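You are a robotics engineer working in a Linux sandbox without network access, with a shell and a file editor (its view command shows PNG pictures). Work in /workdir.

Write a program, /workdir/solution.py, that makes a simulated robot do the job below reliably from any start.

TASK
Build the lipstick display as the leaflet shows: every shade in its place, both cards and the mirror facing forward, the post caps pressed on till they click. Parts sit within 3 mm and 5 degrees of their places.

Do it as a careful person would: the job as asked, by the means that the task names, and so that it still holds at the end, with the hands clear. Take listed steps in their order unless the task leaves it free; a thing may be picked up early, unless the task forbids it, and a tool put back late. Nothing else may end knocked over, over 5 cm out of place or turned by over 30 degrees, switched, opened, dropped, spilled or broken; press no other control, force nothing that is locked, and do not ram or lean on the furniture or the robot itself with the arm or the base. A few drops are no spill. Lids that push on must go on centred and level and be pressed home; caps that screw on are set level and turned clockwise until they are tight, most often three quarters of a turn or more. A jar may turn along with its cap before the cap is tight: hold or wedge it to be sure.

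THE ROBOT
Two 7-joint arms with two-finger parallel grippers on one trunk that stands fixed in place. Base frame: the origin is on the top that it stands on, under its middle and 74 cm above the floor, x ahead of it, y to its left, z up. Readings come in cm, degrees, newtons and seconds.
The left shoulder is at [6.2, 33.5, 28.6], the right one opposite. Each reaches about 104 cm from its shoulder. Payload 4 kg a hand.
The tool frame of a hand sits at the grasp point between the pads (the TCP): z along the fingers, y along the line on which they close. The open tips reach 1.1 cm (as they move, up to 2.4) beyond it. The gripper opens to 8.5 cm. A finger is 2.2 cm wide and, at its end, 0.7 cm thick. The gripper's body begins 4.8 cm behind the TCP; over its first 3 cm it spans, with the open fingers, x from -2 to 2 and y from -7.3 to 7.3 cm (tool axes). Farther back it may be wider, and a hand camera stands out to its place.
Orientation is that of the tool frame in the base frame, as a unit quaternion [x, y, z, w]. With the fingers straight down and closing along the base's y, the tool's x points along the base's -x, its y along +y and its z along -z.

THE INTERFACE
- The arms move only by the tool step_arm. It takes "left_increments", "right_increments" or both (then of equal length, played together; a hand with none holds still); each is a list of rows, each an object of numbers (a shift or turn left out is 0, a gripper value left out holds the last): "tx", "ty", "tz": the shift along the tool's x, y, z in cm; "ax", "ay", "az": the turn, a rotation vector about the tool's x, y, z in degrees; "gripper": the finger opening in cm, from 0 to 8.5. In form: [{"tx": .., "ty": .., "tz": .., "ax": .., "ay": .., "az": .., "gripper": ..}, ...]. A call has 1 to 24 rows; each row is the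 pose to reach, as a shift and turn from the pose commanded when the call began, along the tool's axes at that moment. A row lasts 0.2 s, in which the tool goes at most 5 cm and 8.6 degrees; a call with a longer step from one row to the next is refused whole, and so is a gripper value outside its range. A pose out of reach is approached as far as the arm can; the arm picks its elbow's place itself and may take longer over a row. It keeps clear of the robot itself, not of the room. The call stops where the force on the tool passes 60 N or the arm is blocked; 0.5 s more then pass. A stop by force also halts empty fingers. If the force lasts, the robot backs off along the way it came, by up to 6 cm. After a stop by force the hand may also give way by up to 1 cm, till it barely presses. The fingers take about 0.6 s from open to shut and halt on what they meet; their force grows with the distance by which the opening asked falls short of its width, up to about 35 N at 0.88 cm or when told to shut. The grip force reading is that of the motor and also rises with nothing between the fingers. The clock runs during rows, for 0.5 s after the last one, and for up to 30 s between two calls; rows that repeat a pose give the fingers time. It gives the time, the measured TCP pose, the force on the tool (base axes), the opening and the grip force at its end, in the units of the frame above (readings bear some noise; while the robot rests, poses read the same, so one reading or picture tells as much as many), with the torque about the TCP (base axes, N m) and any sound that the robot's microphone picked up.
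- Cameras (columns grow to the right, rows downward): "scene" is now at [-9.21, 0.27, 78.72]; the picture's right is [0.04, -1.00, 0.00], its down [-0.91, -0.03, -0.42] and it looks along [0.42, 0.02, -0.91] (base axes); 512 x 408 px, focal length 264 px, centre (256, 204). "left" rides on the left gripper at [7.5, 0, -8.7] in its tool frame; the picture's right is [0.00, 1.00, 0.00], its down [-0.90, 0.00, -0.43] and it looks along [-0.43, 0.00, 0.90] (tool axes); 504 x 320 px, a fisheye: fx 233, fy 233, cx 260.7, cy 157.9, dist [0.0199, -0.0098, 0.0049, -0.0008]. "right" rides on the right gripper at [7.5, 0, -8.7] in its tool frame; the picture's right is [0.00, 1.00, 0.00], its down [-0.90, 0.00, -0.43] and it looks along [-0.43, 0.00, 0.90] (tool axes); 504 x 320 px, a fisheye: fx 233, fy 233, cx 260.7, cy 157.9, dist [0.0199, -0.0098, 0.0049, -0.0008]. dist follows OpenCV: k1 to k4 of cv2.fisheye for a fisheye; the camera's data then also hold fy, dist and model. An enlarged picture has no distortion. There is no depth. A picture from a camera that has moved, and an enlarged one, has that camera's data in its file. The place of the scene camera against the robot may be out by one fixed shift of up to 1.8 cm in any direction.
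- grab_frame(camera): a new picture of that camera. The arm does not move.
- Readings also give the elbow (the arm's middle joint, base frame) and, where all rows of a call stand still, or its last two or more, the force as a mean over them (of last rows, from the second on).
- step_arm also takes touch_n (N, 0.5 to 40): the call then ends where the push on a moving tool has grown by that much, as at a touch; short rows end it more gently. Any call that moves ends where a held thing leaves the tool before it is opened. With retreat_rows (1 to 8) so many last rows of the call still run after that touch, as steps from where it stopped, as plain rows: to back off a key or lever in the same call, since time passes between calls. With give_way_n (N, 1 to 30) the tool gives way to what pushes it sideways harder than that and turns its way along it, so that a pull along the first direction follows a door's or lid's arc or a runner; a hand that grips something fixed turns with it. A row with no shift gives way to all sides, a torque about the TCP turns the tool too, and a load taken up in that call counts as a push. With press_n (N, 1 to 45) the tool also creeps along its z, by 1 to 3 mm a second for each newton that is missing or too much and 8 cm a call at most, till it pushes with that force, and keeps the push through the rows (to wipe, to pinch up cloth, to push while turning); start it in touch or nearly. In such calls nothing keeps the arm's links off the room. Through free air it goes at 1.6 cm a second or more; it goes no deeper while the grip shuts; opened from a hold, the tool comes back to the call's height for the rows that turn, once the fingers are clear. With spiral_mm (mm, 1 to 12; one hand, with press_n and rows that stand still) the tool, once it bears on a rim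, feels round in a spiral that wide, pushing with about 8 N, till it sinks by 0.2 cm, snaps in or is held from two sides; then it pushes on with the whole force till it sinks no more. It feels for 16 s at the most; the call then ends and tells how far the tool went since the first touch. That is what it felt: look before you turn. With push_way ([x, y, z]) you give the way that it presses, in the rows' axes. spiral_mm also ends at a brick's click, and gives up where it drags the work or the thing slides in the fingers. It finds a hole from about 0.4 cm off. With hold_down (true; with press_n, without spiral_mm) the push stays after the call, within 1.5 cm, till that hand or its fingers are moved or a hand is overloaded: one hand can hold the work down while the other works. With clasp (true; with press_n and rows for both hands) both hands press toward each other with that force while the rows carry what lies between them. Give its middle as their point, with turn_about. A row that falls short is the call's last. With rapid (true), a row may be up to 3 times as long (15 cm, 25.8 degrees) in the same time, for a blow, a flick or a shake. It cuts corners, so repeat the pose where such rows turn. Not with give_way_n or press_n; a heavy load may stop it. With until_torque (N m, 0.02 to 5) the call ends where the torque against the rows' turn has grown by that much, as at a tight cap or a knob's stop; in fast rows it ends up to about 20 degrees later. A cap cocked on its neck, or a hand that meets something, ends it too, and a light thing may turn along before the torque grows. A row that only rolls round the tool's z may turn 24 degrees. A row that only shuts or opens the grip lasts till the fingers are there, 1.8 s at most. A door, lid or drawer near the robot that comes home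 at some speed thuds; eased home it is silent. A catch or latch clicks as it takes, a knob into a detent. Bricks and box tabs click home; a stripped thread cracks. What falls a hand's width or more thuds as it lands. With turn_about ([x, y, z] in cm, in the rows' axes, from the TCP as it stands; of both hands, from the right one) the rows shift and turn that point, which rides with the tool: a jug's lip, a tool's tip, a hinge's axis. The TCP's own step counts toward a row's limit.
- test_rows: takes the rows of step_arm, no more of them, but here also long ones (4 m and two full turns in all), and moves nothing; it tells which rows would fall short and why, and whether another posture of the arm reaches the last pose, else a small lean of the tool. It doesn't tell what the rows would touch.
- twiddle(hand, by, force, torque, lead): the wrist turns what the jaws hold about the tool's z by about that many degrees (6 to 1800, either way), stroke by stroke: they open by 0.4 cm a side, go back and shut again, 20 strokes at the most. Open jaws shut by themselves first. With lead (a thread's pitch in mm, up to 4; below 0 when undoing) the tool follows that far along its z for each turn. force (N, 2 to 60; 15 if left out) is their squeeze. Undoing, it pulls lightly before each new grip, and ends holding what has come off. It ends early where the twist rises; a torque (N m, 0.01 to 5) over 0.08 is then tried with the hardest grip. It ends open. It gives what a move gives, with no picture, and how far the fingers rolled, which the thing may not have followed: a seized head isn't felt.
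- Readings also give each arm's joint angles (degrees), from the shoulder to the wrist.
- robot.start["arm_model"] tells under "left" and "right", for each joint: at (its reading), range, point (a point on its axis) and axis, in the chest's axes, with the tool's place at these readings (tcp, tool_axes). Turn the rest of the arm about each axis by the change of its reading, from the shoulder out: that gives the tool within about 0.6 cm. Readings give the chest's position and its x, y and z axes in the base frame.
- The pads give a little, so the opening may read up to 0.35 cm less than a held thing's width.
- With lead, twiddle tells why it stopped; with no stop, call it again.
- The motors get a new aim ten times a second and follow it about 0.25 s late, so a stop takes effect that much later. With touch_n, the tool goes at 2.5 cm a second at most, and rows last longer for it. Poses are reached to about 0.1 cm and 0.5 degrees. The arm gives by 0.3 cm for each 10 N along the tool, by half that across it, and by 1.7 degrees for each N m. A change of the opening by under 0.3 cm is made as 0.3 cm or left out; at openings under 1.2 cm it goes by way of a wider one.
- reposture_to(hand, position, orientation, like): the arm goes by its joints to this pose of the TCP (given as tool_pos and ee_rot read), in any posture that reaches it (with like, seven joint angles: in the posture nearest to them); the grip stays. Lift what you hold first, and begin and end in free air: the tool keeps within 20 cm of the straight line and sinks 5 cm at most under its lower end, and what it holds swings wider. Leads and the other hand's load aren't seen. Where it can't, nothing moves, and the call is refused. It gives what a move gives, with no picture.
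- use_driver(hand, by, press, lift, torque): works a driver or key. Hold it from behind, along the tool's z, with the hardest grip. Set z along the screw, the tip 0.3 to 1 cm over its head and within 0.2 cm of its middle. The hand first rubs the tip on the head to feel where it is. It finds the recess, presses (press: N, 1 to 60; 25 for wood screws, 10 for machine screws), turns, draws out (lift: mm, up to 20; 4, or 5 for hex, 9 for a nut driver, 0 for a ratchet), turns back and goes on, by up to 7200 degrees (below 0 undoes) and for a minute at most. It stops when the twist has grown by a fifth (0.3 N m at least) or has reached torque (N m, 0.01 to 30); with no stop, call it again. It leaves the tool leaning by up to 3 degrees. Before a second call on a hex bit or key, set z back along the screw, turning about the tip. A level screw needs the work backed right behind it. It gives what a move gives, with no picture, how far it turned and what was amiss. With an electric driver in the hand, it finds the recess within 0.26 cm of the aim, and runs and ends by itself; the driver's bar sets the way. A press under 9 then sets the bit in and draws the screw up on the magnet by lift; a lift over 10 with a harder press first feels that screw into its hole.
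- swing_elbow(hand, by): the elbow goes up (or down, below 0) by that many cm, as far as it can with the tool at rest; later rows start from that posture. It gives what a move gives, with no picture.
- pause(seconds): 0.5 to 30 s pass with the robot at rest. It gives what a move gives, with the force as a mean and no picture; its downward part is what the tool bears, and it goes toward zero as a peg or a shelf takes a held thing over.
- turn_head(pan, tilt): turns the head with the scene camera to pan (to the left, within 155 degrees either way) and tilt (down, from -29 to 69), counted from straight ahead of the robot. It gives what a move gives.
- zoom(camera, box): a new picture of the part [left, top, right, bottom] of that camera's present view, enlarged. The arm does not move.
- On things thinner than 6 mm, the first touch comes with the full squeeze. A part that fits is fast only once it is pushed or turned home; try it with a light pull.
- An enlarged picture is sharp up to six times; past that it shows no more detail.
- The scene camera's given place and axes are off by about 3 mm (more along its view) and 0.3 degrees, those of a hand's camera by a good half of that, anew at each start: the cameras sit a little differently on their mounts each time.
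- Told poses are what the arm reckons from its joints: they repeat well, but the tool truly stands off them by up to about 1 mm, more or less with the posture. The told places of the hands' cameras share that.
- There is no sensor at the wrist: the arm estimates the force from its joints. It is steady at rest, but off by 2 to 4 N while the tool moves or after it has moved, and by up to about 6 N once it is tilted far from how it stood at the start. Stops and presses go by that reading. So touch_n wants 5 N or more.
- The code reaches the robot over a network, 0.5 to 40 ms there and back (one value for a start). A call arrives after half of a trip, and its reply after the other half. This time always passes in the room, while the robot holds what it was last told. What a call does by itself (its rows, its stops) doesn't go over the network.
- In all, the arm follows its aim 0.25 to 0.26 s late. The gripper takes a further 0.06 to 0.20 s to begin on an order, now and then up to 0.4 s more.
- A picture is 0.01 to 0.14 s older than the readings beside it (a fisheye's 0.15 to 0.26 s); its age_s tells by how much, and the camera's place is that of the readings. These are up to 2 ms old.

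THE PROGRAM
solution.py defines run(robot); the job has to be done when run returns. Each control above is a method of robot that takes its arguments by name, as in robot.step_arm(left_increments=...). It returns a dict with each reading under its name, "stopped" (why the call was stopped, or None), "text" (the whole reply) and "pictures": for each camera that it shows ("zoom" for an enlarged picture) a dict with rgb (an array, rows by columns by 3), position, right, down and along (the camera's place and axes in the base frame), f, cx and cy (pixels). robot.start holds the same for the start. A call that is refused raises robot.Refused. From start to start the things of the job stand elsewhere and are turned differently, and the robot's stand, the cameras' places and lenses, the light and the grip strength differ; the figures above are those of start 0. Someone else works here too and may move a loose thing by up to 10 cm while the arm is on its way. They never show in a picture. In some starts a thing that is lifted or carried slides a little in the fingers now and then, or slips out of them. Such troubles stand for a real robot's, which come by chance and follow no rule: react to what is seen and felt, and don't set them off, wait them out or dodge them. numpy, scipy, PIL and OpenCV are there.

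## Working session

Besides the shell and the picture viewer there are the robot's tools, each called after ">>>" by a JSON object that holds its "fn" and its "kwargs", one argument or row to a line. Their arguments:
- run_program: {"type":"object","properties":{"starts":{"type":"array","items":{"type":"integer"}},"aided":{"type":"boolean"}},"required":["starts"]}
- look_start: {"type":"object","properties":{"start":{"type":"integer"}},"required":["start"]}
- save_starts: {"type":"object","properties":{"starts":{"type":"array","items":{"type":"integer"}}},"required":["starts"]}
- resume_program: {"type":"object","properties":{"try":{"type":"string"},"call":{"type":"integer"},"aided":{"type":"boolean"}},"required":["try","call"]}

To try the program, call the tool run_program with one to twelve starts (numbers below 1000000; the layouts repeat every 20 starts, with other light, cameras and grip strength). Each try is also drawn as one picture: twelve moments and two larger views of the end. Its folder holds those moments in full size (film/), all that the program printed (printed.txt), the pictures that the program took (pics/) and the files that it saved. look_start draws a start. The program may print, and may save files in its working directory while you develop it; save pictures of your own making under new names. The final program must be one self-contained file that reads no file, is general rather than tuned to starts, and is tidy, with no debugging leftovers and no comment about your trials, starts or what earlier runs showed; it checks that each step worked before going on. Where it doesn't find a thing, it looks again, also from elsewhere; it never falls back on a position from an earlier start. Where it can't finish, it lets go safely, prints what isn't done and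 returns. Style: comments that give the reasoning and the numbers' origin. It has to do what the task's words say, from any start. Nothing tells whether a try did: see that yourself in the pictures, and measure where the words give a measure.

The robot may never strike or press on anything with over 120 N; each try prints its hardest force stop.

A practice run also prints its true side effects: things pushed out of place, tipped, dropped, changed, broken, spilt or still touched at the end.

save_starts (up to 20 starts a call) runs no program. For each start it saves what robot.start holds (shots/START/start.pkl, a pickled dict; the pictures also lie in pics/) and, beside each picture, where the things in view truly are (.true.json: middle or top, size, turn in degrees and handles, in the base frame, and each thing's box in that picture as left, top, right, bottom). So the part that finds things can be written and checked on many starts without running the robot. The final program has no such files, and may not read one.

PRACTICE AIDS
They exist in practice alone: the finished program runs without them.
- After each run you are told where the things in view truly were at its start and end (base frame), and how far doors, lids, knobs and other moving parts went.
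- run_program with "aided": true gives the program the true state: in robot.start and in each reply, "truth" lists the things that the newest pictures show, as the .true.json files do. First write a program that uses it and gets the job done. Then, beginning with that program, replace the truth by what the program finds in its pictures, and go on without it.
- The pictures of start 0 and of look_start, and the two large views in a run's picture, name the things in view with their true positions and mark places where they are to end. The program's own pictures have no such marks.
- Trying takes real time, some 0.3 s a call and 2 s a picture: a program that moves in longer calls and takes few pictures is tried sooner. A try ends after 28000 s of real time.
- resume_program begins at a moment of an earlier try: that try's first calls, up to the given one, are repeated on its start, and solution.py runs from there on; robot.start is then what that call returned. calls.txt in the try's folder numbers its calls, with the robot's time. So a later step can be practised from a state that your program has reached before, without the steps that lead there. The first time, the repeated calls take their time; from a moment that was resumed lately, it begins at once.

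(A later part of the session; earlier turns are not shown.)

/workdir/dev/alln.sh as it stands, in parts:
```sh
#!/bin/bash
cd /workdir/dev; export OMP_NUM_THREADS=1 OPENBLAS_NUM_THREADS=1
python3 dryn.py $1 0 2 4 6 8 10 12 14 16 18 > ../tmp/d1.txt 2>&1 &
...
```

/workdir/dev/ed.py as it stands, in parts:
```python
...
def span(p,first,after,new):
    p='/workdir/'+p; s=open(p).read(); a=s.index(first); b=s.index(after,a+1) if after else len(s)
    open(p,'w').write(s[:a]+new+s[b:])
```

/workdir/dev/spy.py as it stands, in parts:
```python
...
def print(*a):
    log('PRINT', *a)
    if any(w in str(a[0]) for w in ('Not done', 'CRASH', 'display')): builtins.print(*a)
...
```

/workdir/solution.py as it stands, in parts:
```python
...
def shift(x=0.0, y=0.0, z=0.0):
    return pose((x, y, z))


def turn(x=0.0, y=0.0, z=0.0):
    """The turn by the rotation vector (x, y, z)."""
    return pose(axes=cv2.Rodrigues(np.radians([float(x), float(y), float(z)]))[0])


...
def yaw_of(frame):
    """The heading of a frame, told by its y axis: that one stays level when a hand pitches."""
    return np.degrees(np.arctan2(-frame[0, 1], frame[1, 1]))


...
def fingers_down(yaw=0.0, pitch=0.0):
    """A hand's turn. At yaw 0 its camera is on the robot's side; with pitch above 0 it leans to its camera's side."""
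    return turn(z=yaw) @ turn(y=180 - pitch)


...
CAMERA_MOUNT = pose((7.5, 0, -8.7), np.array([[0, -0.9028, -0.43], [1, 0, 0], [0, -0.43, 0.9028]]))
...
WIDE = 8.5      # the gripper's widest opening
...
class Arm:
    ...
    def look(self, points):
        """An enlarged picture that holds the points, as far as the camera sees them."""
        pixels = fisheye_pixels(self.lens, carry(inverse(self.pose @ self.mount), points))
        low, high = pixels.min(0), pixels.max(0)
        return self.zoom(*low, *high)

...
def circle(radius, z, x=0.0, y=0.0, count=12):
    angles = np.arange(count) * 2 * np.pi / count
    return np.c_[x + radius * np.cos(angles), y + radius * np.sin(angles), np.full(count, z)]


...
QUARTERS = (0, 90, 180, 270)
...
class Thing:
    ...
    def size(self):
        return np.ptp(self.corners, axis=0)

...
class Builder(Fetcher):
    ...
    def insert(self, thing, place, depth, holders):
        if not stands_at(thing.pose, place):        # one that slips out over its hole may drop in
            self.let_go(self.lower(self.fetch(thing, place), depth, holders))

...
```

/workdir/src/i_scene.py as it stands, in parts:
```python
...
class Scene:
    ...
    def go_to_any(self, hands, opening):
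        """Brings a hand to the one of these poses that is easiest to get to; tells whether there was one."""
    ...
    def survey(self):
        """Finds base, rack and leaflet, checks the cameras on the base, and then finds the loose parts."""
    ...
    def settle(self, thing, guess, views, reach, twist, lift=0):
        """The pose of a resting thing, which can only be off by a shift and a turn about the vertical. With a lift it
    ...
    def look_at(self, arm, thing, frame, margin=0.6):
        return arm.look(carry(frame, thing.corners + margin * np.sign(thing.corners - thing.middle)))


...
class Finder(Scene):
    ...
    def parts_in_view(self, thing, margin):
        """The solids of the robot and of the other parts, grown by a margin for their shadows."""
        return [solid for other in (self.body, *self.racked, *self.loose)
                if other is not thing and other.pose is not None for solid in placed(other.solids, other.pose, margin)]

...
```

```bash
cd /workdir && cat src/i_scene.py
```

```text
# ---------------------------------------------------------------------------------------------------------------------
# The robot in its scene: travelling and looking
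# ---------------------------------------------------------------------------------------------------------------------

SURVEY_HEIGHT = 36.0    # the fingers pass 8 cm over the leaflet, the tallest thing on the table
CARRY_STEP = 1.0        # 5 cm/s: a post that is dropped at over 12 cm/s has the energy to topple
SEEN = 0.4              # a thing that is in view shows 0.6 to 0.9 of its edges


def nearest(views, frame):
    """The three views that show a place from nearest."""
    place = frame[:3, 3]
    showing = [view for view in views if view.holds(view.pixels(place))]
    return sorted(showing, key=lambda view: norm(view.eye - place))[:3]


def best_of(fits):
    return max(fits, key=lambda result: result[1])


def level(frame):
    """The upright frame at the same place."""
    return shift(*frame[:3, 3])


def facing_robot(thing, frame):
    """Of the turns that give a standing thing the same shape, the one with its face nearest to the robot."""
    yaw = yaw_of(frame)
    return frame @ turn(z=wrap(yaw, thing.period) - yaw) if thing.period and not lies(frame) else frame


@dataclass
class Hold:
    arm: Arm
    thing: Thing
    grip: np.ndarray        # the thing's pose in the tool frame
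    width: float
    rests: list             # where it was taken from, and where else it may come to rest if it slips out
    shrunk: float = 0.0     # how far the fingers have closed since, because it has shifted

    @property
    def pose(self):
        return self.arm.pose @ self.grip

    @property
    def overlap(self):
        """How far the fingertips reach down past the thing's top."""
        tips = lowest(finger_solids(round(self.width, 1)), self.arm.pose)
        return carry(self.pose, self.thing.corners)[:, 2].max() - tips

    def hand_at(self, frame):
        return frame @ inverse(self.grip)


class Scene:
    def __init__(self, robot):
        self.arms = [Arm(robot, side) for side in ("left", "right")]
        self.base, self.rack, self.leaflet = base(), rack(), leaflet()
        self.posts, self.mirror = [post(), post()], mirror()
        self.header = card("header card", 21.7, 7.0, 4.0, 2.6, (6, 2, -2, -6))
        self.strip = card("shade strip", 21.6, 3.8, 1.3, 3.25, (9, 5.4, 1.8, -1.8, -5.4, -9))
        self.riser, self.pot, self.caps = riser(), pot(), [cap(), cap()]
        self.glosses = [gloss(shade) for shade in GLOSS_SHADES]
        self.lipsticks = [lipstick(shade) for shade in LIPSTICK_SHADES]
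        self.racked = [*self.posts, self.mirror, self.header, self.strip]
        self.loose = [self.riser, *self.glosses, *self.lipsticks, self.pot, *self.caps]
        self.body = robot_body(self.arms)
        self.things = [self.body, self.base, self.rack, self.leaflet, *self.racked, *self.loose]
        self.working = None     # the arm that is not parked
        self.hold = None
        self.done = set()       # the parts that are in their places
        self.first_views = []   # those of the survey
        self.bare = None        # how much each cell of the table looked bare in the survey
        self.table = None       # an outline that is known to lie on the table
        self.barred = {ROOMY: [], TIGHT: []}        # arms with poses that they have turned out not to reach

    def cloud(self, *without):
        return cloud_of(thing for thing in self.things if thing not in without)

    def screens(self, *without):
        return [solid for thing in self.things if thing.pose is not None and thing not in without
                for solid in placed(thing.solids, thing.pose)]

    def engage(self, arm):
        """Only one arm is over the table at a time."""
        if self.working not in (None, arm):
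            self.park(self.working)
        self.working = arm

    def can_go(self, arm, stops, solids, cloud, rooms=ROOMY, load=()):
        """Whether roomy ways lead from stop to stop, and the robot itself finds them within reach. The load is taken up
        at the first stop."""
        route = [arm.pose]
        for stop, bulk in zip(stops, (solids, [*solids, *load])):
            way = next(ways(arm, route[-1], stop, bulk, cloud, rooms), None)
            if way is None:
                return False
            route += way + [stop]
        self.engage(arm)
        return arm.reaches(route[1:])

    def move(self, arm, way, **options):
        """A move through free air: nothing may stop it."""
        stopped = arm.follow(way, **options)
        self.check_hold()
        if stopped:
            raise Trouble(f"the {arm.side} arm was stopped: {stopped}")

    def check_hold(self):
        """The opening of a good hold stays the same within 0.1 cm."""
        if (hold := self.hold) and hold.arm.width < hold.width - hold.shrunk - 0.15:
            hold.arm.rest(1)        # the fingers may still be closing
            if hold.arm.width > 0.15:
                hold.shrunk = hold.width - hold.arm.width
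                raise Trouble(f"the {hold.thing.name} has shifted in the fingers")
            self.hold = None
            below = [frame for frame in hold.rests if norm((frame - hold.pose)[:2, 3]) < 3]
            raise Lost(f"the {hold.thing.name} has slipped out of the fingers",
                       *below or [shift(z=-hold.pose[2, 3]) @ hold.pose])

    def travel(self, arm, goal, opening=None):
        """Goes up, across and down to the goal, on a way that the robot has found within reach beforehand."""
        self.engage(arm)
        load = placed(self.hold.thing.solids, self.hold.grip) if self.hold else []
        solids = moving_hand_solids(arm.width, arm.width if opening is None else opening) + load
        choices = itertools.islice(ways(arm, arm.pose, goal, solids, self.cloud(), ROOMY + TIGHT, bool(load)), 12)
        way = next((way for way in choices if arm.reaches(way + [goal])), None)
        for barred in self.barred.values():     # till it has arrived
            barred.append((arm, goal))
        if way is None:
            raise Trouble(f"the {arm.side} arm finds no free way")
        self.move(arm, way[:1])
        self.move(arm, way[1:], step=CARRY_STEP if self.hold else 4.0, grip=opening)
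        arm.raise_elbow()
        self.move(arm, [way[-1], goal], step=2.5)
        arm.trail = way
        for barred in self.barred.values():
            barred.pop()
        arm.rest()

    def go_to_any(self, hands, opening):
        """Brings a hand to the one of these poses that is easiest to get to; tells whether there was one."""
        cloud = self.cloud()
        choices = [(strain(arm, hand, opening, cloud) + 3 * (arm is not self.working)
                    + norm(turn_of(inverse(arm.pose) @ hand)) / 180, arm, hand) for arm in self.arms for hand in hands]
        for cost, arm, hand in sorted(choices, key=lambda choice: choice[0])[:6]:
            if cost < 8 and self.can_go(arm, [hand], hand_solids(opening), cloud):
                self.travel(arm, hand, opening)
                return True
        return False

    def park(self, arm):
        """Out to the side, so far that the elbow leans away from the other arm. A hand that is hemmed in first goes
        back the way that it came."""
        spot = shift(4, 72 * arm.sign, SURVEY_HEIGHT) @ fingers_down(-90 * arm.sign)
        if not any(ways(arm, arm.pose, spot, moving_hand_solids(arm.width, WIDE), self.cloud(), ROOMY + TIGHT)):
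            back, arm.trail = arm.trail[::-1], []
            self.move(arm, back, step=2.5)
        self.travel(arm, spot, WIDE)
        self.working = None

    def sweep(self, arm):
        """Views of this arm's half of the table."""
        self.travel(arm, shift(2, 57 * arm.sign, SURVEY_HEIGHT) @ fingers_down(-90 * arm.sign), WIDE)
        views = arm.look_round()
        for x, y in ((28, 60), (28, 44), (28, 28), (28, 12), (28, -4), (10, 12)):
            self.travel(arm, shift(x, y * arm.sign, SURVEY_HEIGHT) @ fingers_down(90 * arm.sign), WIDE)
            views += arm.look_round()
        return views

    def survey(self):
        """Finds base, rack and leaflet, checks the cameras on the base, and then finds the loose parts."""
        for arm in self.arms:
            self.move(arm, [shift(z=SURVEY_HEIGHT - arm.pose[2, 3]) @ arm.pose])
        self.park(self.arms[1])
        views = {arm: self.sweep(arm) for arm in self.arms}
        chart = Chart(sum(views.values(), []))
        for thing, reach in ((self.base, 6), (self.rack, 6), (self.leaflet, 30)):
            score, thing.pose = chart.search(thing.patches, [turn(z=yaw) for yaw in range(-reach, reach + 1, 2)])[0]
            if score < 0.4:
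                raise Trouble(f"the {thing.name} is not to be seen")
        self.fill_rack()
        for arm in self.arms[::-1]:
            arm.obstacles = [MAST, *placed(self.leaflet.solids, self.leaflet.pose)]
            self.calibrate(arm, views[arm], arm is self.arms[-1])
        self.first_views = views = sum(views.values(), [])
        self.rack.pose, _ = fit(self.rack.solids[:1], self.rack.pose, views, (0.8, 0.8, 0, 0, 0, 3))
        self.fill_rack()
        chart = Chart(views)
        for thing in self.loose:
            guesses = chart.search(thing.patches, thing.stances(), self.taken(thing), 3)
            found, quality = self.likeliest(thing, guesses, views)
            thing.pose = facing_robot(thing, found) if quality > SEEN else None
        self.bare = chart.layer("bare", 0)
        # The floor may have the table's colour, but whatever lies between the things' feet is table.
        feet = self.cloud()
        self.table = cv2.convexHull(feet[feet[:, 2] < 1, :2].astype(np.float32))

    def fill_rack(self):
        for thing, place in zip(self.racked, RACK_PLACES):
            thing.pose = self.rack.pose @ shift(*place, RACK_FLOOR)

    def calibrate(self, arm, survey, first):
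        """Finds how the camera sits on the hand, from views of the base with the hand turned all ways."""
        views, solids, cloud = [], self.base.solids, self.cloud()
        self.engage(arm)
        for yaw, height in itertools.product(QUARTERS, (20, 32)):
            hand = self.base.pose @ shift(z=height) @ fingers_down(yaw) @ shift(x=height / 5 - 6)
            if strain(arm, hand, WIDE, cloud) < 4 and clearance(hand_solids(WIDE), hand, cloud, 2.5) > 2.2 \
                    and self.can_go(arm, [hand], hand_solids(WIDE), cloud, ROOMY + TIGHT):
                self.travel(arm, hand, WIDE)
                views.append(arm.look(carry(self.base.pose, lattice((-8.5, 8.5), (-14, 14), [BASE_TOP]))))
        views += [view for view in survey if view.holds(view.pixels(self.base.pose[:3, 3]), -100)]
        seen = []
        for view in views:
            own, _ = fit(solids, self.base.pose, [view], (0.9, 0.9, 0, 0, 0, 1.5))
            own, quality = fit(solids, own, [view], (0.2, 0.2, 0.5, 0.3, 0.3, 0.3))
            if quality > 0.45:
                seen.append(Edges(view, solids, own, 0.2))
                seen[-1].match(own, 0.03)
        if len(seen) < 4:
            raise Trouble("the base is not seen well enough to check the cameras")
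        start = self.base.pose

        def misses(x):
            frame = moved(start, (*x[:2], 0, 0, 0, x[2]))
            return np.concatenate([edges.misses(frame, moved(edges.view.camera, x[3:])) for edges in seen])

        x = least_squares(misses, np.zeros(9), loss="soft_l1", f_scale=0.015).x
        found = moved(start, (*x[:2], 0, 0, 0, x[2]))
        if first:
            self.base.pose = found
        arm.offset = self.base.pose[:3, 3] - found[:3, 3]
        arm.mount = moved(arm.mount, x[3:])
        for view in survey:
            view.camera = shift(*arm.offset) @ moved(view.camera, x[3:])

    def taken(self, thing):
        """Where this thing cannot stand on the table, as something else is there. The other parts are grown by its
        half width: seen aslant, the pot's dark mouth falls just beside the pot, and would pass for a cap there."""
        others = [other for other in self.loose + self.racked if other is not thing and other.pose is not None]
        return [solid for other in others for solid in placed(other.solids[:1], other.pose, min(thing.size) / 2)] + \
            placed([box(18, 33, -1, 30)], self.base.pose) + placed([box(11, 25, -1, 30)], self.rack.pose) + \
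            placed([box(16, 42, -1, 30, x=8)], self.leaflet.pose) + \
            [drum(9, -1, 30, *arm.shoulder[:2]) for arm in self.arms] + [drum(9, -1, 30), box(18, 5, -1, 30, x=-2)]

    def settle(self, thing, guess, views, reach, twist, lift=0):
        """The pose of a resting thing, which can only be off by a shift and a turn about the vertical. With a lift it
        may also be higher, and aslant if it lies."""
        way = guess[:3, thing.spine]
        frame = level(guess @ shift(*thing.middle)) @ turn(z=bearing_of(way) if abs(way[2]) < 0.9 else 0)
        twist = 0 if thing.period == 0 and abs(guess[2, 2]) > 0.99 else twist
        slants = lift * np.array([20 * thing.flat, 10 * (abs(way[2]) < 0.9)])
        found, quality = fit(placed(thing.solids, inverse(frame) @ guess), frame, views,
                             (reach, reach, lift, *slants, twist), self.screens(thing))
        return found @ inverse(frame) @ guess, quality

    def likeliest(self, thing, guesses, views):
        """Of guesses scored by colour, the one that its edges bear out best, and the share of them that is found."""
        best = 0.0, None, 0.0
        for score, guess in sorted(guesses, key=lambda guess: -guess[0]):
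            if score > max(best[0], 0.15):
                found, quality = self.settle(thing, guess, nearest(views, guess), 0.6, 15 if thing.period == 90 else 6)
                best = max(best, (score * quality, found, quality), key=lambda result: result[0])
        return best[1:]

    def look_at(self, arm, thing, frame, margin=0.6):
        return arm.look(carry(frame, thing.corners + margin * np.sign(thing.corners - thing.middle)))


# ---------------------------------------------------------------------------------------------------------------------
# Finding a thing again that has been moved or has fallen
# ---------------------------------------------------------------------------------------------------------------------

SURE = 0.5          # the share of edges from which on a thing is believed to be where nothing else vouches for it
ASLANT = 12         # a card in a slot leans by 4 degrees at most, and pictures add as much; beyond this it has fallen


def propped(thing, stance):
    """The stance on the table and on base or rack; a thing that lies may also have one end up on something."""
    way = stance[:3, thing.spine]
    frames = [stance, shift(z=(BASE_TOP + RACK_TOP) / 2) @ stance]
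    for pitch in (10, -10, 22, -22, 36, -36) if abs(way[2]) < 0.5 and thing.size.max() > 5 else ():
        frame = turn(*pitch * cross(way, UP)) @ stance
        frames.append(shift(*-carry(frame, thing.middle)[:2], -carry(frame, thing.skin)[:, 2].min()) @ frame)
    return frames


class Finder(Scene):
    def circle_round(self, thing, spot):
        """Close views of a spot from three sides, slanting by about 20 degrees so that they tell heights."""
        views, reach = [], thing.size.max() / 2 + 4
        for side in (0, 120, 240):
            cameras = [shift(*spot, 27) @ turn(z=side + aside) @ shift(x=-12) for aside in (0, 30, -30)]
            if self.go_to_any([camera @ fingers_down(yaw) @ shift(x=-CAMERA_MOUNT[0, 3])
                               for camera in cameras for yaw in (0, 40, -40, 80, -80)], WIDE):
                views.append(self.working.look(circle(reach, 1, *spot)))
        return views

    def parts_in_view(self, thing, margin):
        """The solids of the robot and of the other parts, grown by a margin for their shadows."""
        return [solid for other in (self.body, *self.racked, *self.loose)
                if other is not thing and other.pose is not None for solid in placed(other.solids, other.pose, margin)]

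    def agreement(self, thing, frame, views):
        return agreement(thing, frame, views, [placed(top.solids, top.pose)[0] for top in (self.base, self.rack)])

    def as_printed(self, thing, frame, views):
        """Of the four poses that give a card the same shape, the one that its print agrees with. A blank back leaves
        two of them; a card more likely tips over than spins round, so in doubt its ends stay where they were. It stands
        straight only where it has dropped into a slot, and so never on its head."""
        if not thing.flat:
            return frame
        twins = [frame @ thing.flipped(*axis) for axis in ((0, 0, 0), (0, 1, 0), (1, 0, 0), (0, 0, 1))]
        scores = [self.agreement(thing, twin, views) if tilt_of(twin) < 180 - ASLANT else -1 for twin in twins]
        return twins[np.argmax(np.multiply(scores, (1.1, 1.08, 1, 1)))]

    def guesses(self, thing, spot, views):
        """The likeliest ways in which a thing may rest near a spot."""
        step = min(45 / thing.size.max(), 15)       # its ends move by 0.4 cm from one turn to the next
        stances = [frame for stance in thing.resting([(0, 0), *thing.sides], step) for frame in propped(thing, stance)]
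        found = scan(thing.solids, stances, views, spot, self.parts_in_view(thing, 0.1))
        found.sort(key=lambda guess: -guess[0])
        middles = [carry(frame, thing.middle) for _, frame in found]
        free = np.min([solid.gaps(middles) for solid in self.screens(thing) if solid.half.all()], axis=0) > 0.1
        found = list(itertools.compress(found, free))[:60]
        found = [(score, self.as_printed(thing, frame, views)) for score, frame in found]
        found.sort(key=lambda guess: -max(guess[0], 0) * self.agreement(thing, guess[1], views))
        return [frame for _, frame in found[:10]]

    def evidence(self, thing, frame, views):
        """How many edges speak for a pose: the thing's own that show, and those of base and rack that it would hide
        and that do not show."""
        screens, fixed = self.screens(thing), self.screens(*self.racked, *self.loose, self.body, self.leaflet)
        hidden = support(fixed, np.eye(4), views, screens) - \
            support(fixed, np.eye(4), views, screens + placed(thing.solids, frame))
        return max(support([*thing.solids, *thing.marks], frame, views, screens) - hidden, 0)

    def identify(self, thing, frames, views):
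        """Takes the pose near one of the frames that the views bear out; tells whether there is one."""
        def best(frames):
            # The wide search is coarse and may pass over a thin card's edges, so there is a narrow one as well.
            fits = [self.settle(thing, frame, views, 0.5, 6, lift) for frame in frames for lift in (0.2, 0.6)]
            fits = [(self.as_printed(thing, frame, views), quality) for frame, quality in fits]
            return max(fits, key=lambda fit: self.agreement(thing, fit[0], views) * self.evidence(thing, fit[0], views))

        if len(views) < 2 or not len(frames):
            return False
        found, quality = best(frames)
        flips = [thing.flipped(0, flip, 0) for flip in (0, 1)[:1 + lies(found)]]
        twins = [found @ flip @ turn(z=roll) for flip in flips for roll in QUARTERS] if thing.marks else [found]
        found, quality = best(twins)
        if quality > SURE and self.agreement(thing, found, views) > 0.24:
            thing.pose = found if thing.marks else facing_robot(thing, found)
            return True
        return False

    def spots_to_search(self, thing):
        """A lost thing's first haunt, then wherever the table has changed, then wherever the thing's colours show."""
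        yield from (carry(frame, thing.middle)[:2] for frame in thing.haunts[:1])
        chart = Chart([view for arm in self.arms for view in self.sweep(arm)])
        self.check_neighbours(chart.views)
        emptied = [solid for other, place in zip(self.racked, RACK_PLACES)
                   for solid in placed(other.solids, self.rack.pose @ shift(*place, RACK_FLOOR), 0.2)]
        yield from chart.changes(self.first_views, self.parts_in_view(thing, 0.8) + emptied)[:5]
        if thing.patches:
            yield from (frame[:2, 3] for _, frame in chart.search(thing.patches, thing.stances(), self.taken(thing), 3))

    def find(self, thing):
        """Looks closely at one spot after the other, till the lost thing is seen at one."""
        for spot in self.spots_to_search(thing):
            views = self.circle_round(thing, spot)
            haunts = [frame for frame in thing.haunts if norm(carry(frame, thing.middle)[:2] - spot) < 4]
            if self.identify(thing, haunts + self.guesses(thing, spot, views), views):
                return self.check_neighbours(views)
        raise Trouble(f"the {thing.name} is nowhere to be seen")

    def check_neighbours(self, views):
        """A thing that falls may knock over others; those that the views miss at their places count as lost."""
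        for thing in self.loose:
            if thing.pose is not None and thing not in self.done and len(near := nearest(views, thing.pose)) > 1:
                if 0 < self.settle(thing, thing.pose, near, 0.5, 3)[1] < SEEN:      # 0 if it is hidden
                    thing.pose, thing.haunts = None, (thing.pose,)
```

```bash
cd /workdir && cat src/k_job.py src/h_plan.py
```

```text
# ---------------------------------------------------------------------------------------------------------------------
# The job
# ---------------------------------------------------------------------------------------------------------------------

ROUNDS = 8          # how often a part is tried; getting at a fallen one may take five rounds


def stands_at(frame, place):
    """The task allows 0.3 cm and 5 degrees."""
    return norm((frame - place)[:3, 3]) < 0.3 and tilt_of(frame) < 3


class Builder(Fetcher):
    @property
    def clicks(self):
        return sum(arm.clicks for arm in self.arms)

    def insert(self, thing, place, depth, holders):
        if not stands_at(thing.pose, place):        # one that slips out over its hole may drop in
            self.let_go(self.lower(self.fetch(thing, place), depth, holders))

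    def into_base(self, thing, spot, yaw=0, rim=BASE_TOP):
        self.insert(thing, self.base.pose @ shift(*spot, FLOOR) @ turn(z=yaw), rim - FLOOR, [self.base])

    def into_riser(self, thing, hole):
        self.insert(thing, self.riser.pose @ shift(*hole, RISER_TOP - HOLE), HOLE, [self.riser])

    def slide_header(self, thing):
        left, right = (post.pose[:3, 3] for post in self.posts)
        middle = shift(*(left + right) / 2) @ turn(z=bearing_of(left - right) - 90)
        self.insert(thing, middle @ shift(z=POST_TOP - GROOVE), GROOVE, self.posts)

    def cap_post(self, thing, holder, clicks):
        """Sets a cap on its peg and presses it with the shut fingertips till there are more clicks than before."""
        self.insert(thing, holder.pose @ shift(z=POST_TOP), PEG, [holder])
        over = level(thing.pose) @ shift(z=CAP_TOP + finger_reach(0) + 3)
        if not self.go_to_any([over @ fingers_down(yaw) for yaw in range(0, 360, 30)], 0.0):
            raise Trouble("no hand gets over the post cap")
        arm = self.working
        top = shift(z=-3) @ arm.pose
        self.move(arm, [shift(z=0.6) @ top])
        arm.touch(shift(z=-0.5) @ top)
        for force in (15, 25, 35, 45):      # push fits take up to 45 N
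            if self.clicks == clicks:
                arm.press(force)
        self.move(arm, [shift(z=5) @ top], step=1.0)
        if self.clicks == clicks:
            raise Lost("the post cap did not click", thing.pose)

    def set_riser(self, thing):
        """The header card leaves no room for an upright hand over the riser's recess. So the riser goes in leaning
        forward, as deep as the recess takes it that way, and slides home when it is let go."""
        home = self.base.pose @ shift(*RISER_PLACE, FLOOR)
        if stands_at(thing.pose, home):
            return
        entry = self.base.pose @ shift(*RISER_PLACE, BASE_TOP) @ shift(x=-2.05) @ turn(y=-8.6) @ shift(2, 0, -0.85)
        place = self.fetch(thing, entry)
        hold, arm = self.hold, self.hold.arm
        hold.rests += [home, place]
        self.travel(arm, hold.hand_at(shift(-0.5, 0, 2) @ place))
        self.regard()
        place = self.sight(place, 1, [self.base])
        self.move(arm, [hold.hand_at(shift(z=1.2) @ place)])
        arm.touch(hold.hand_at(place))
        view = self.let_go(home, (-0.2, 0, 1.2))
        found, _ = best_of(fit(thing.solids, frame, [view], (0.2, 0.1, 0.5, 2, 4, 0.3), self.screens(thing))
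                           for frame in (thing.pose, entry))
        if not stands_at(found, home):
            thing.pose = found
            raise Trouble("the gloss riser has not slid home")

    def steps(self):
        """The leaflet's seven steps. Each gives its parts, each with how it goes in, and the parts that it rests on."""
        yield {post: partial(self.into_base, spot=spot, yaw=yaw, rim=SOCKET_TOP)
               for post, spot, yaw in zip(self.posts, SOCKETS, (0, 180))}, []
        yield {self.header: self.slide_header}, self.posts
        for cap, post in zip(self.caps, self.posts):
            yield {cap: partial(self.cap_post, holder=post, clicks=self.clicks)}, [self.header]
        yield {self.riser: self.set_riser}, []
        yield {gloss: partial(self.into_riser, hole=hole)
               for gloss, hole in zip(self.glosses, RISER_HOLES)}, [self.riser]
        for parts in (zip((self.mirror, self.strip, self.pot), (MIRROR_PLACE, STRIP_PLACE, POT_PLACE)),
                      zip(self.lipsticks, RINGS)):
            yield {thing: partial(self.into_base, spot=spot) for thing, spot in parts}, []

    def works(self, task, thing):
        """Runs a task on a part. If it goes wrong, that is told and the hand rises clear."""
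        try:
            task(thing)
            return True
        except Trouble as trouble:
            print(f"Trouble: {trouble}.")
            if isinstance(trouble, Lost):
                thing.pose, thing.haunts = None, trouble.haunts
            if (arm := self.working) and arm.pose[2, 3] < 2 * OVER_PARTS:
                arm.follow([shift(z=np.clip(arm.headroom(arm.pose), 0, 5)) @ arm.pose], step=1.0)
            return False

    def attempt(self, thing, action):
        """Tries to put in one part. After a failure the hand is freed, and lost parts are looked for at once, lest the
        hand knock them over."""
        known = [other for other in self.loose if other is not thing and other.pose is not None]
        if thing.pose is not None and self.works(action, thing):
            self.done.add(thing)
        if self.hold:
            self.works(self.put_back, thing)
        for other in [thing] + known:
            if other.pose is None:
                self.works(self.find, other)

    def build(self):
        """Works through the steps; within one, a part that fails waits till the others are out of its way. What is
        still left at the end is tried again, as the table is clear by then."""
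        try:
            self.survey()
        except Trouble as trouble:      # nothing can be done without it, so it gets a second try
            print(f"Trouble: {trouble}.")
            self.survey()
        for parts, supports in itertools.chain(self.steps(), self.steps()):
            barred = {thing: {ROOMY: [], TIGHT: []} for thing in parts}
            for _, thing in itertools.product(range(ROUNDS), parts):
                if thing not in self.done and self.done.issuperset(supports):
                    self.barred = barred[thing]
                    self.attempt(thing, parts[thing])
        self.engage(None)


def run(robot):
    builder = Builder(robot)
    try:
        builder.build()
    except Trouble as trouble:
        print(f"Trouble: {trouble}.")
    missing = [thing.name for thing in builder.racked + builder.loose if thing not in builder.done]
    print(f"Not done: {', '.join(missing)}." if missing else "The display is built.")


# ---------------------------------------------------------------------------------------------------------------------
# Choosing arm, grasp and way
# ---------------------------------------------------------------------------------------------------------------------

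LET_GO = 0.6        # the fingers open by this much more than a thing's width to let go of it
ROOMY, TIGHT = (2.0,), (1.3, 0.7)       # the room to keep round hand and load on the way
OVER_PARTS = 9.5    # whatever travels stays above this height: the tallest loose part is 7.8 cm
# The first 10 cm of the way from a hand's camera to what its fingers hold.
SIGHT_LINE = placed([box(0.2, 0.2, 0, 10)], shift(*CAMERA_MOUNT[:3, 3]) @ turn(y=-30))[0]


def cloud_of(things):
    """Points on the things' surfaces, sorted by y so that those near a place are quickly cut out."""
    points = np.vstack([carry(thing.pose, thing.skin) for thing in things if thing.pose is not None])
    return np.asfortranarray(points[np.argsort(points[:, 1])])


def lowest(solids, hand):
    rows = hand[2] @ np.array([solid.frame for solid in solids])
    return np.min(rows[:, 3] - (np.abs(rows[:, :3]) * [solid.half for solid in solids]).sum(1))


def clearance(solids, hand, cloud, enough=1.0):
    """The gap between solids that ride on the hand and the cloud's points, or enough if it is wider."""
    if lowest(solids, hand) < 0.1:
        return -1.0
    frames = hand @ np.array([solid.frame for solid in solids])
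    extents = np.einsum("nij,nj->ni", np.abs(frames[:, :3, :3]), [solid.half for solid in solids]) + enough
    lows, highs = frames[:, :3, 3] - extents, frames[:, :3, 3] + extents

    def within(points, low, high):
        x, _, z = (points := points[slice(*np.searchsorted(points[:, 1], (low[1], high[1])))]).T
        return points[(x > low[0]) & (x < high[0]) & (z > low[2]) & (z < high[2])]

    cloud = within(cloud, lows.min(0), highs.max(0))
    for solid, low, high in zip(solids, lows, highs) if len(cloud) else ():
        near = within(cloud, low, high)
        if len(near) and enough > 0:
            enough = min(enough, solid.gaps(carry(inverse(hand), near)).min())
    return enough


def strain(arm, hand, opening, cloud, limit=np.inf):
    """How awkward a pose is for an arm; infinite if over the limit. A long reach, an elbow or wrist near its end,
    little room to rise, a blocked line of sight and a narrow gap round the hand each add about 1."""
    if hand[2, 2] > -0.4:       # leaning by over 65 degrees, the wrist would come near the table
        return np.inf
    cost = norm(hand[:2, 3] - arm.shoulder[:2]) / 50 + 2 * max(FOLDED + 2 - norm(wrist_of(hand) - arm.shoulder), 0) \
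        + max(14 - arm.headroom(hand), 0) / 2
    for rise in (0, 4, 8):
        wrist_turn = arm.wrist_turn(shift(z=rise) @ hand) if cost < limit else None
        if wrist_turn is None or abs(wrist_turn) > 165:     # the last joint ends at 175 degrees
            return np.inf
        cost += (wrist_turn / 350) ** 2
    cost += 1.5 * (clearance([SIGHT_LINE], hand, cloud, 0.3) < 0.3)
    gap = 1.0
    for rise in (0, 3, 6):
        gap = clearance(hand_solids(opening), shift(z=rise) @ hand, cloud, gap)
        if gap < 0.12 or cost + 6 * (1 - gap) ** 2 > limit:
            return np.inf
    return cost + 6 * (1 - gap) ** 2


@dataclass
class Plan:
    arm: Arm
    grasp: Grasp
    spin: np.ndarray        # the thing's turn about its own axis that the grasp counts from
    opening: float
    place: np.ndarray       # where the thing, so turned, is to be let go
    cost: float


def plan_move(arms, thing, start, places, cloud, barred):
    """The least awkward way to take a thing at start and bring it to one of the places, or None. barred lists arms with
    poses that they have turned out not to reach."""
    def rate(hand, opening, limit):
        if any(other is arm and norm((wrist_of(hand) - wrist_of(bad))[:2]) < 3 for other, bad in barred):
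            return np.inf
        return strain(arm, hand, opening, cloud, limit)

    best = Plan(None, None, None, 0, None, np.inf)
    for grasp, arm in itertools.product(thing.grasps_at(start), arms):
        put, goal = best.cost - grasp.cost - 0.4, None      # no way of taking it costs less than 0.4
        for place in places if put > 0 else ():
            cost = rate(place @ grasp.hand, min(grasp.width + LET_GO, WIDE), put)
            put, goal = (cost, place) if cost < put else (put, goal)
        for (extra, toll), spin in itertools.product(((2.0, 0), (1.1, 1.0)), thing.spins() if goal is not None else ()):
            cost, opening = grasp.cost + put + toll, min(grasp.width + extra, WIDE)
            cost += rate(start @ spin @ grasp.hand, opening, best.cost - cost)
            if cost < best.cost:
                best = Plan(arm, grasp, spin, opening, goal, cost)
    return best if best.arm else None


def passable(arm, hand, solids, cloud, room):
    return lowest(solids, hand) > OVER_PARTS and arm.wrist_turn(hand) is not None \
        and clearance(solids, hand, cloud, room + 0.1) > room


def arch(arm, start, goal, solids, cloud, room):
    """Straight up and round the shoulder to a pose over the goal, as low as leaves this room all round; or None."""
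    def raised(hand, height, most=np.inf):
        return shift(z=min(max(height - hand[2, 3], 0), arm.headroom(hand), most)) @ hand

    def free(hand, room=room):
        return clearance(solids, hand, cloud, room + 0.1) > room

    for height in range(int(min(start[2, 3], goal[2, 3])), 48):
        first, last = raised(start, height), raised(goal, height)
        if any(high[2, 3] > low[2, 3] + GROOVE + 0.5 and not free(high, 0.1)
               for low, high in ((start, first), (goal, last))):
            break       # what is met past the depth of the deepest hole overhangs the way up
        if lowest(solids, last) > OVER_PARTS and free(last) and free(first):
            way = arm.swing(first, last)
            way = [raised(hand, height, 3 * min(i + 1, len(way) - 1 - i)) for i, hand in enumerate(way)]
            if all(passable(arm, hand, solids, cloud, room) for hand in way):
                return [first] + way
    return None


def sidestep(arm, hand, solids, cloud, length):
    """For a pose that may be hemmed in: a rise over the parts and the level step that gains most room; or None."""
    if not length:
        return []
    over = shift(z=max(OVER_PARTS + 0.5 - lowest(solids, hand), 0)) @ hand
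    steps = [shift(*step) @ over for step in circle(length, 0)]
    steps = [step for step in steps if all(
        arm.wrist_turn(frame) is not None and clearance(solids, frame, cloud) > 0.1
        for frame in (between(over, step, share) for share in np.linspace(0, 1, length // 2 + 1)))]
    rooms = [min(clearance(solids, shift(z=z) @ step, cloud, 8) for z in (0, 8)) for step in steps]
    return [over, steps[np.argmax(rooms)]] if steps else None


def sagged(arm, way, start, goal, solids, cloud):
    """An arch with each pose as low as leaves room all round, and with slopes of 3 cm from one pose to the next."""
    def sag(hand):
        return next(i for i in itertools.count() if not passable(arm, shift(z=-i - 1) @ hand, solids, cloud, ROOMY[0]))

    lows = np.array([hand[2, 3] - sag(hand) for hand in way])
    lows[[0, -1]] = np.maximum(lows[[0, -1]], (start[2, 3], goal[2, 3]))
    steps = np.arange(len(way))
    return [shift(z=min(np.max(lows - 3 * np.abs(steps - i)) - hand[2, 3], 0)) @ hand for i, hand in enumerate(way)]


def ways(arm, start, goal, solids, cloud, rooms, low=False):
    """Lists of poses that lead from start to a pose over the goal, the roomiest and plainest first. A load is best
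    carried low, where a fall does least harm."""
    outs, backs = (lru_cache(partial(sidestep, arm, hand, solids, cloud)) for hand in (start, goal))
    for room, out, back in itertools.product(rooms, (0, 8, 16), (0, 8, 16)):
        if outs(out) is not None and backs(back) is not None:
            ends = ([start] + outs(out))[-1], ([goal] + backs(back))[-1]
            if way := arch(arm, *ends, solids, cloud, room):
                if low:
                    yield outs(out) + sagged(arm, way, *ends, solids, cloud) + backs(back)[::-1]
                yield outs(out) + way + backs(back)[::-1]
```

```bash
cd /workdir && cat src/b_view.py && sed -n 1,110p src/e_parts.py && cat dev/mk.sh dev/ed.py && nproc
```

```text
# ---------------------------------------------------------------------------------------------------------------------
# Pictures
# ---------------------------------------------------------------------------------------------------------------------

# The hand camera in the tool frame, from the robot's description; its axes are the picture's right, down and along.
CAMERA_MOUNT = pose((7.5, 0, -8.7), np.array([[0, -0.9028, -0.43], [1, 0, 0], [0, -0.43, 0.9028]]))


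def camera_pose(picture):
    """The camera's pose as a picture tells it, with the rounded axes made square again."""
    left, _, right = np.linalg.svd(np.array([picture["right"], picture["down"], picture["along"]], float).T)
    return pose(picture["position"], left @ right)


def fisheye_pixels(lens, points):
    """Where points, given in the camera's frame, lie in the plain picture of a hand camera."""
    aside = np.hypot(points[:, 0], points[:, 1]) + 1e-9
    angle = np.arctan2(aside, points[:, 2])
    radius = lens["f"] * angle * (1 + sum(k * angle ** (2 * i + 2) for i, k in enumerate(lens.get("dist", ()))))
    return points[:, :2] * (radius / aside)[:, None] + (lens["cx"], lens["cy"])


def sample(image, pixels):
    """The image's values at a table (rows by columns by 2) of pixels."""
    return cv2.remap(image, pixels.astype(np.float32), None, cv2.INTER_LINEAR, borderMode=cv2.BORDER_REPLICATE)


class View:
    """An enlarged picture (these have no distortion) with the poses of its camera and of the hand."""

    def __init__(self, picture, camera, hand, opening):
        self.rgb = np.asarray(picture["rgb"], np.uint8)
        self.focal = picture["f"]
        # Pixel centres lie at half numbers in the camera's data and at whole ones in an array.
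        self.middle = np.array([picture["cx"], picture["cy"]]) - 0.5
        self.camera, self.hand, self.opening = camera, hand, opening
        self.likenesses = {}

    @property
    def eye(self):
        return self.camera[:3, 3]

    @cached_property
    def smooth(self):
        """The picture with less grain, and with its dark parts stretched so that edges show on the black base."""
        return cv2.GaussianBlur(np.sqrt(self.rgb.astype(np.float32) + 5), (0, 0), 1.0)

    @cached_property
    def grain(self):
        """The slope from which on a change in the smooth picture is more likely an edge than grain or shade."""
        return 0.06 + 2 * np.median(norm(np.diff(self.smooth[::4], axis=1)))

    @cached_property
    def fingers(self):
        return placed(finger_solids(self.opening), self.hand, 0.1)

    @cached_property
    def weight(self):
        """How much each pixel counts: the steeper it looks down the more, and not at all where a finger is."""
        rays = np.dstack([*(np.indices(self.rgb.shape[:2])[::-1] - self.middle[:, None, None]) / self.focal,
                          np.ones(self.rgb.shape[:2])])
        return np.clip(-unit(rays) @ self.camera[2, :3], 0, 1).astype(np.float32) ** 2 * self.beside(self.fingers)

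    def beside(self, solids):
        """For each pixel 0 if one of the solids covers it, else 1."""
        mask = np.ones(self.rgb.shape[:2], np.float32)
        for solid in solids:
            corners = solid.skin(100 if solid.shape == "box" else solid.half[0] / 2)
            corners = corners[carry(inverse(self.camera), corners)[:, 2] > 1]
            if len(corners):
                cv2.fillConvexPoly(mask, cv2.convexHull(self.pixels(corners).astype(np.int32)), 0)
        return mask

    def pixels(self, points, camera=None):
        camera = self.camera if camera is None else camera
        local = (np.asarray(points, float) - camera[:3, 3]) @ camera[:3, :3]
        return self.middle + self.focal * local[..., :2] / np.maximum(local[..., 2:], 1e-3)

    def holds(self, pixels, border=2):
        return np.all((pixels >= border) & (pixels < np.array(self.rgb.shape[1::-1]) - 1 - border), axis=-1)


def finger_reach(opening):
    """How far the fingertips reach beyond the TCP: they swing on links of 5.75 cm, from 1.1 cm when open to 2.4."""
    return np.sqrt(5.75 ** 2 - (3.7 - (8.54 - opening) / 2) ** 2) - 3.3


@lru_cache
def finger_solids(opening):
    """The fingers and the body between them in the tool frame, as measured in pictures that the other hand took."""
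    tip, inner = finger_reach(opening), opening / 2
    solids = [box(3.8, 8.4, -9.7, -4.8)]
    for side in (1, -1):
        solids += [box(2.2, 0.7, tip - 0.7, tip, y=side * (inner + 0.35)),
                   box(2.2, 1.35, tip - 4.4, tip - 0.7, y=side * (inner + 0.675)),
                   box(2.8, 2.4, tip - 5.6, tip - 4.3, y=side * (inner + 1.5))]
        # Each finger's two links, as bars between their joints.
        for depth, *joints in ((2.8, (inner + 2.4, tip - 5.1), (6.05, -7.3)),
                               (3.8, (inner + 0.7, tip - 4.6), (1.3, -6.7))):
            start, end = (np.array([0, side * y, z]) for y, z in joints)
            lean = np.degrees(np.arctan2(start[1] - end[1], end[2] - start[2]))
            solids.append(Solid("box", shift(*(start + end) / 2) @ turn(x=lean),
                                np.array([depth / 2, 0.6, norm(end - start) / 2 + 0.45])))
    return solids


@lru_cache
def hand_solids(opening):
    """The fingers, the wrist, a counterweight and the two cameras."""
    return finger_solids(opening) + [drum(7.5, -13, -9.7), drum(9.2, -35.5, -13), box(2.5, 2.6, -12, -8, x=-4.25),
                                     box(6.1, 2.6, -12.5, -9, x=6.75), box(4.1, 9.2, -18, -13, x=5.75)]


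def moving_hand_solids(first, last):
    """The hand while its fingers go from one opening to another: as they close, their tips reach farther."""
    narrow, wide = sorted((round(first, 1), round(last, 1)))
    return hand_solids(wide) + ([box(2.2, wide + 1.4, -4.8, finger_reach(narrow))] if wide > narrow + 0.3 else [])


# ---------------------------------------------------------------------------------------------------------------------
# The things of the job, as measured in enlarged pictures. A thing's frame lies at the middle of its foot, with z up
# and its face toward -x.
# ---------------------------------------------------------------------------------------------------------------------

# Red, green and blue as shares of those of the bare table.
COLOURS = {"red": (0.99, 0.30, 0.32), "orange": (1.2, 0.57, 0.46), "pink": (1.18, 0.74, 0.95),
           "purple": (0.5, 0.33, 0.48), "beige": (1.03, 0.76, 0.64), "brown": (0.56, 0.39, 0.34),
           "gold": (1.1, 0.92, 0.55), "rose": (1.11, 0.92, 0.96), "wood": (0.72, 0.6, 0.45)}
# The shades from left to right, as the leaflet's view from above shows them.
LIPSTICK_SHADES = ("red", "orange", "pink", "purple", "beige", "brown")
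GLOSS_SHADES = ("pink", "orange", "red", "purple")

# Heights over the table, or over a part's own foot.
BASE_TOP, SOCKET_TOP, FLOOR, RACK_TOP, RACK_FLOOR = 2.6, 3.8, 0.8, 2.3, 0.5
RISER_TOP, POST_TOP, CAP_TOP = 4.4, 16.0, 2.3
# The depths of a post's groove, of its peg in the cap and of the riser's holes.
GROOVE, PEG, HOLE = 7.2, 0.8, 1.8
# The middles of the holes in base, riser and rack.
RINGS = [(-4.2, 9 - 3.6 * i) for i in range(6)]
SOCKETS = [(6.2, 11.5), (6.2, -11.5)]
RISER_PLACE, POT_PLACE, MIRROR_PLACE, STRIP_PLACE = (1, 0), (0, 12.8), (0, -12.8), (-7.3, 0)
RISER_HOLES = [(0, 6 - 4 * i) for i in range(4)]
RACK_PLACES = [(0, 8.5), (0, 2.5), (0, -7), (4.3, 0), (-4.3, 0)]     # the posts, mirror, header card and shade strip
QUARTERS = (0, 90, 180, 270)


@dataclass
class Patch:
    """Points of a thing that show a colour, or with wanted=False points beside it that show any other."""
    colour: str
    points: np.ndarray
    wanted: bool = True


@dataclass
class Grasp:
    hand: np.ndarray        # the tool's pose in the thing's frame
    width: float
    cost: float


@dataclass(eq=False)
class Thing:
    name: str
    solids: list
    patches: list = ()          # the colours by which it is found while it stands
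    grasps: list = ()           # the grasps for when it stands
    period: float = 360.0       # the turn about z after which it has the same shape; 0 if it is round
    slack: tuple = (1.3, 4)     # how much sliding and swinging between the pads to look for in a picture
    nooks: list = ()            # where else to look for it there: so far across the pads and so far down
    sides: list = ((90, 0),)    # how else it can rest: tipped by the first angle, after a turn about z by the second
    tells: list = ()            # patches that tell its ends, sides or shade apart however it rests
    low_grasps: list = ()       # the grasps for when it lies
    marks: list = ()            # outlines that tell its sides apart
    pose: np.ndarray = None     # None while it is held or lost
    haunts: tuple = ()          # where to look first once it is lost

    @cached_property
    def skin(self):
        spacing = 0.5 if max(solid.half.max() for solid in self.solids) < 20 else 1.5
        return np.vstack([solid.skin(spacing) for solid in self.solids if solid.half.all()])

    @cached_property
    def corners(self):
        return lattice(*zip(self.skin.min(0), self.skin.max(0)))

    @cached_property
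    def middle(self):
        return self.corners.mean(0)

#!/bin/bash
cd /workdir; cat src/*.py dev/spy.py "$@" > solution.py; python3 -m py_compile solution.py && echo ok
def edit(p,*pairs):
    p='/workdir/'+p; s=open(p).read()
    for a,b in zip(pairs[::2],pairs[1::2]):
        assert a in s,(p,a)
        s=s.replace(a,b)
    open(p,'w').write(s)
def span(p,first,after,new):
    p='/workdir/'+p; s=open(p).read(); a=s.index(first); b=s.index(after,a+1) if after else len(s)
    open(p,'w').write(s[:a]+new+s[b:])
2
```

```bash
cd /workdir && cat dev/r80.py; grep -n "def look" -A22 src/c_arm.py | head -60; cat runs/073_start90/pics/897_zoom.json; ls dev
```

```text
from replay import *
RUN='068_start80'
def pic(n,S,arm=None,opening=8.5,run=RUN):
    f=f'{ROOT}/runs/{run}/pics/{n:03d}_zoom.json'; j=json.load(open(f)); j['rgb']=np.array(Image.open(f[:-4]+'png').convert('RGB'))
    hand=camera_pose(j)@inverse(CAMERA_MOUNT)
    if arm is not None: hand=shift(*arm.offset)@hand
    return View(j,hand@(arm.mount if arm else CAMERA_MOUNT),hand,opening)
def setup80(run=RUN):
    f=f'{ROOT}/tmp/cal_{run}.pkl'
    st=pickle.load(open(ROOT+'/shots/0/start.pkl','rb'))
    class R: start=st
    if not os.path.exists(f):
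        keep=G['strain'],G['clearance']; S,views=scene(run); G['strain'],G['clearance']=keep
        pickle.dump([(a.mount,a.offset) for a in S.arms],open(f,'wb'))
    B=Builder(R)
    for a,(m,o) in zip(B.arms,pickle.load(open(f,'rb'))): a.mount,a.offset=m,o
    for t,p in zip(B.things,pickle.load(open(f'{ROOT}/tmp/poses_{run}.pkl','rb'))): t.pose=p
    return B
if __name__=='__main__':
    B=setup80()
    for n in (1691,1703,1711,1718,1736,1748,1759,1795):
        h=pic(n,B).hand; print(n,'tcp',h[:3,3].round(1),'z axis',h[:3,2].round(2),'x axis',h[:3,0].round(2),'wrist',wrist_of(h).round(1),[a.wrist_turn(h) for a in B.arms])
    print([a.shoulder for a in B.arms]); print(open(f'{ROOT}/runs/{RUN}/pics/1759_zoom.json').read())
177:    def look(self, points):
178-        """An enlarged picture that holds the points, as far as the camera sees them."""
179-        pixels = fisheye_pixels(self.lens, carry(inverse(self.pose @ self.mount), points))
180-        low, high = pixels.min(0), pixels.max(0)
181-        return self.zoom(*low, *high)
182-
183:    def look_round(self):
184-        """Two enlarged pictures that together show what lies under and beside the camera."""
185-        return [self.zoom(80, 2, 272, 192), self.zoom(249, 2, 441, 192)]
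186-
187-    def zoom(self, *box):
188-        size = np.array(self.lens["rgb"].shape[1::-1])
189-        low, high = np.clip(box[:2], 0, size), np.clip(box[2:], 0, size)
190-        half = np.maximum(high - low, size[0] / 6) / 2      # more than six times shows no more detail
191-        middle = np.clip((low + high) / 2, half, size - half)
192-        box = [int(round(edge)) for edge in (*middle - half, *middle + half)]
193-        picture = self.call("zoom", camera=self.side, box=box)["pictures"]["zoom"]
194-        # The camera's data have more digits than the tool's reading, so the hand's pose is taken from them.
195-        told = camera_pose(picture) @ inverse(CAMERA_MOUNT)
196-        self.bias = told[:3, 3] - self.told[:3, 3]
197-        self.told[:3, :3] = told[:3, :3]
198-        return View(picture, self.pose @ self.mount, self.pose, self.width)
199-
{"position": [23.04, -32.16, 16.9], "right": [-0.5608, 0.828, -0.0039], "down": [0.749, 0.5093, 0.4239], "along": [0.3529, 0.2347, -0.9057], "f": 964.7, "cx": 259.2, "cy": 117.0, "age_s": 0.25}all.sh
alln.sh
bad1.py
bad2.py
bad5.py
base.py
brief.sh
bundle.py
c1.py
c10.py
c11.py
c12.py
c13.py
c2.py
c3.py
c4.py
c5.py
c6.py
c7.py
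c8.py
c9.py
cal1.py
card1.py
cfg.py
col1.py
col2.py
collect.py
d2.sh
det1.py
det2.py
det3.py
dry.py
dry2.py
dry2b.py
dry3.py
dry4.py
dry5.py
dry6.py
dryn.py
e1.py
e2.py
e_tmp.py
ed.py
ends.py
exp_card.py
exp_card2.py
exp_drop.py
exp_drop2.py
exp_post.py
exp_slip.py
fk.py
force_drag.py
from.py
gaps.py
idc.py
idt.py
idv.py
inject.py
inject_card.py
inject_survey.py
last.sh
leaf1.py
lost.py
ly1.py
ly2.py
ly3.py
ly4.py
ly5.py
ly6.py
ly7.py
m1.py
m2.py
m3.py
m4.py
m75.py
m75a.py
m75b.py
m75c.py
m75d.py
margins.py
meas1.py
meas2.py
meas3.py
measure_run.py
mir.py
mk.sh
mont.py
n4.py
nov1.py
nov2.py
nov3.py
only.py
r80.py
r80b.py
r80c.py
r80d.py
r80e.py
r80f.py
r80g.py
rec.py
reg2.py
replay.py
res80.py
resume.py
sc1.py
sheet.py
slips.py
spy.py
st.py
sum.py
sv.py
sweeps.py
t1.py
t10.py
t11.py
t2.py
t3.py
t4.py
t5.py
t6.py
t7.py
t8.py
t9.py
t_plan.py
tools.py
v1.py
vf.py
```

```bash
cd /workdir && cat > tmp/e1.py <<'EOF'
import sys; sys.path.insert(0,'/workdir/dev')
from ed import *
span('src/i_scene.py','    def circle_round(self, thing, spot):','    def parts_in_view(','''    def peer(self, spot, sides, height):
        """Brings a hand to this height, with its camera 12 cm from a spot on one of the sides; tells whether it can."""
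        cameras = [shift(*spot, height) @ turn(z=side) @ shift(x=-12) for side in sides]
        return self.go_to_any([camera @ fingers_down(yaw) @ shift(x=-CAMERA_MOUNT[0, 3])
                               for camera in cameras for yaw in (0, 40, -40, 80, -80)], WIDE)

    def circle_round(self, thing, spot):
        """Close views of a spot from three sides, slanting by about 20 degrees so that they tell heights."""
        return [self.working.look(circle(thing.size.max() / 2 + 4, 1, *spot))
                for side in (0, 120, 240) if self.peer(spot, (side, side + 30, side - 30), 27)]

''')
EOF
python tmp/e1.py && cat > dev/exp_print.py <<'EOF'


import pickle
def run(robot):
    B = Builder(robot)
    B.survey()
    out = []
    for g in B.glosses:
        for q in QUARTERS:
            frame = g.pose @ turn(z=q)
            if not B.peer(frame[:2, 3], [yaw_of(frame)], 13.5):
                print(g.name, q, "no view"); continue
            view = B.look_at(B.working, g, frame)
            found, quality = B.settle(g, frame, [view], 0.3, 3)
            print(g.name, q, B.working.side, round(quality, 2), (found - frame)[:3, 3].round(2))
            out.append(dict(name=g.name, q=q, rgb=view.rgb, focal=view.focal, middle=view.middle, camera=view.camera,
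                            hand=view.hand, opening=view.opening, frame=frame, found=found, quality=quality,
                            others=[t.pose for t in B.things]))
    pickle.dump(out, open("faces.pkl", "wb"))
EOF
cat src/*.py dev/exp_print.py > solution.py && python -m py_compile solution.py
```

```text
(no output)
```

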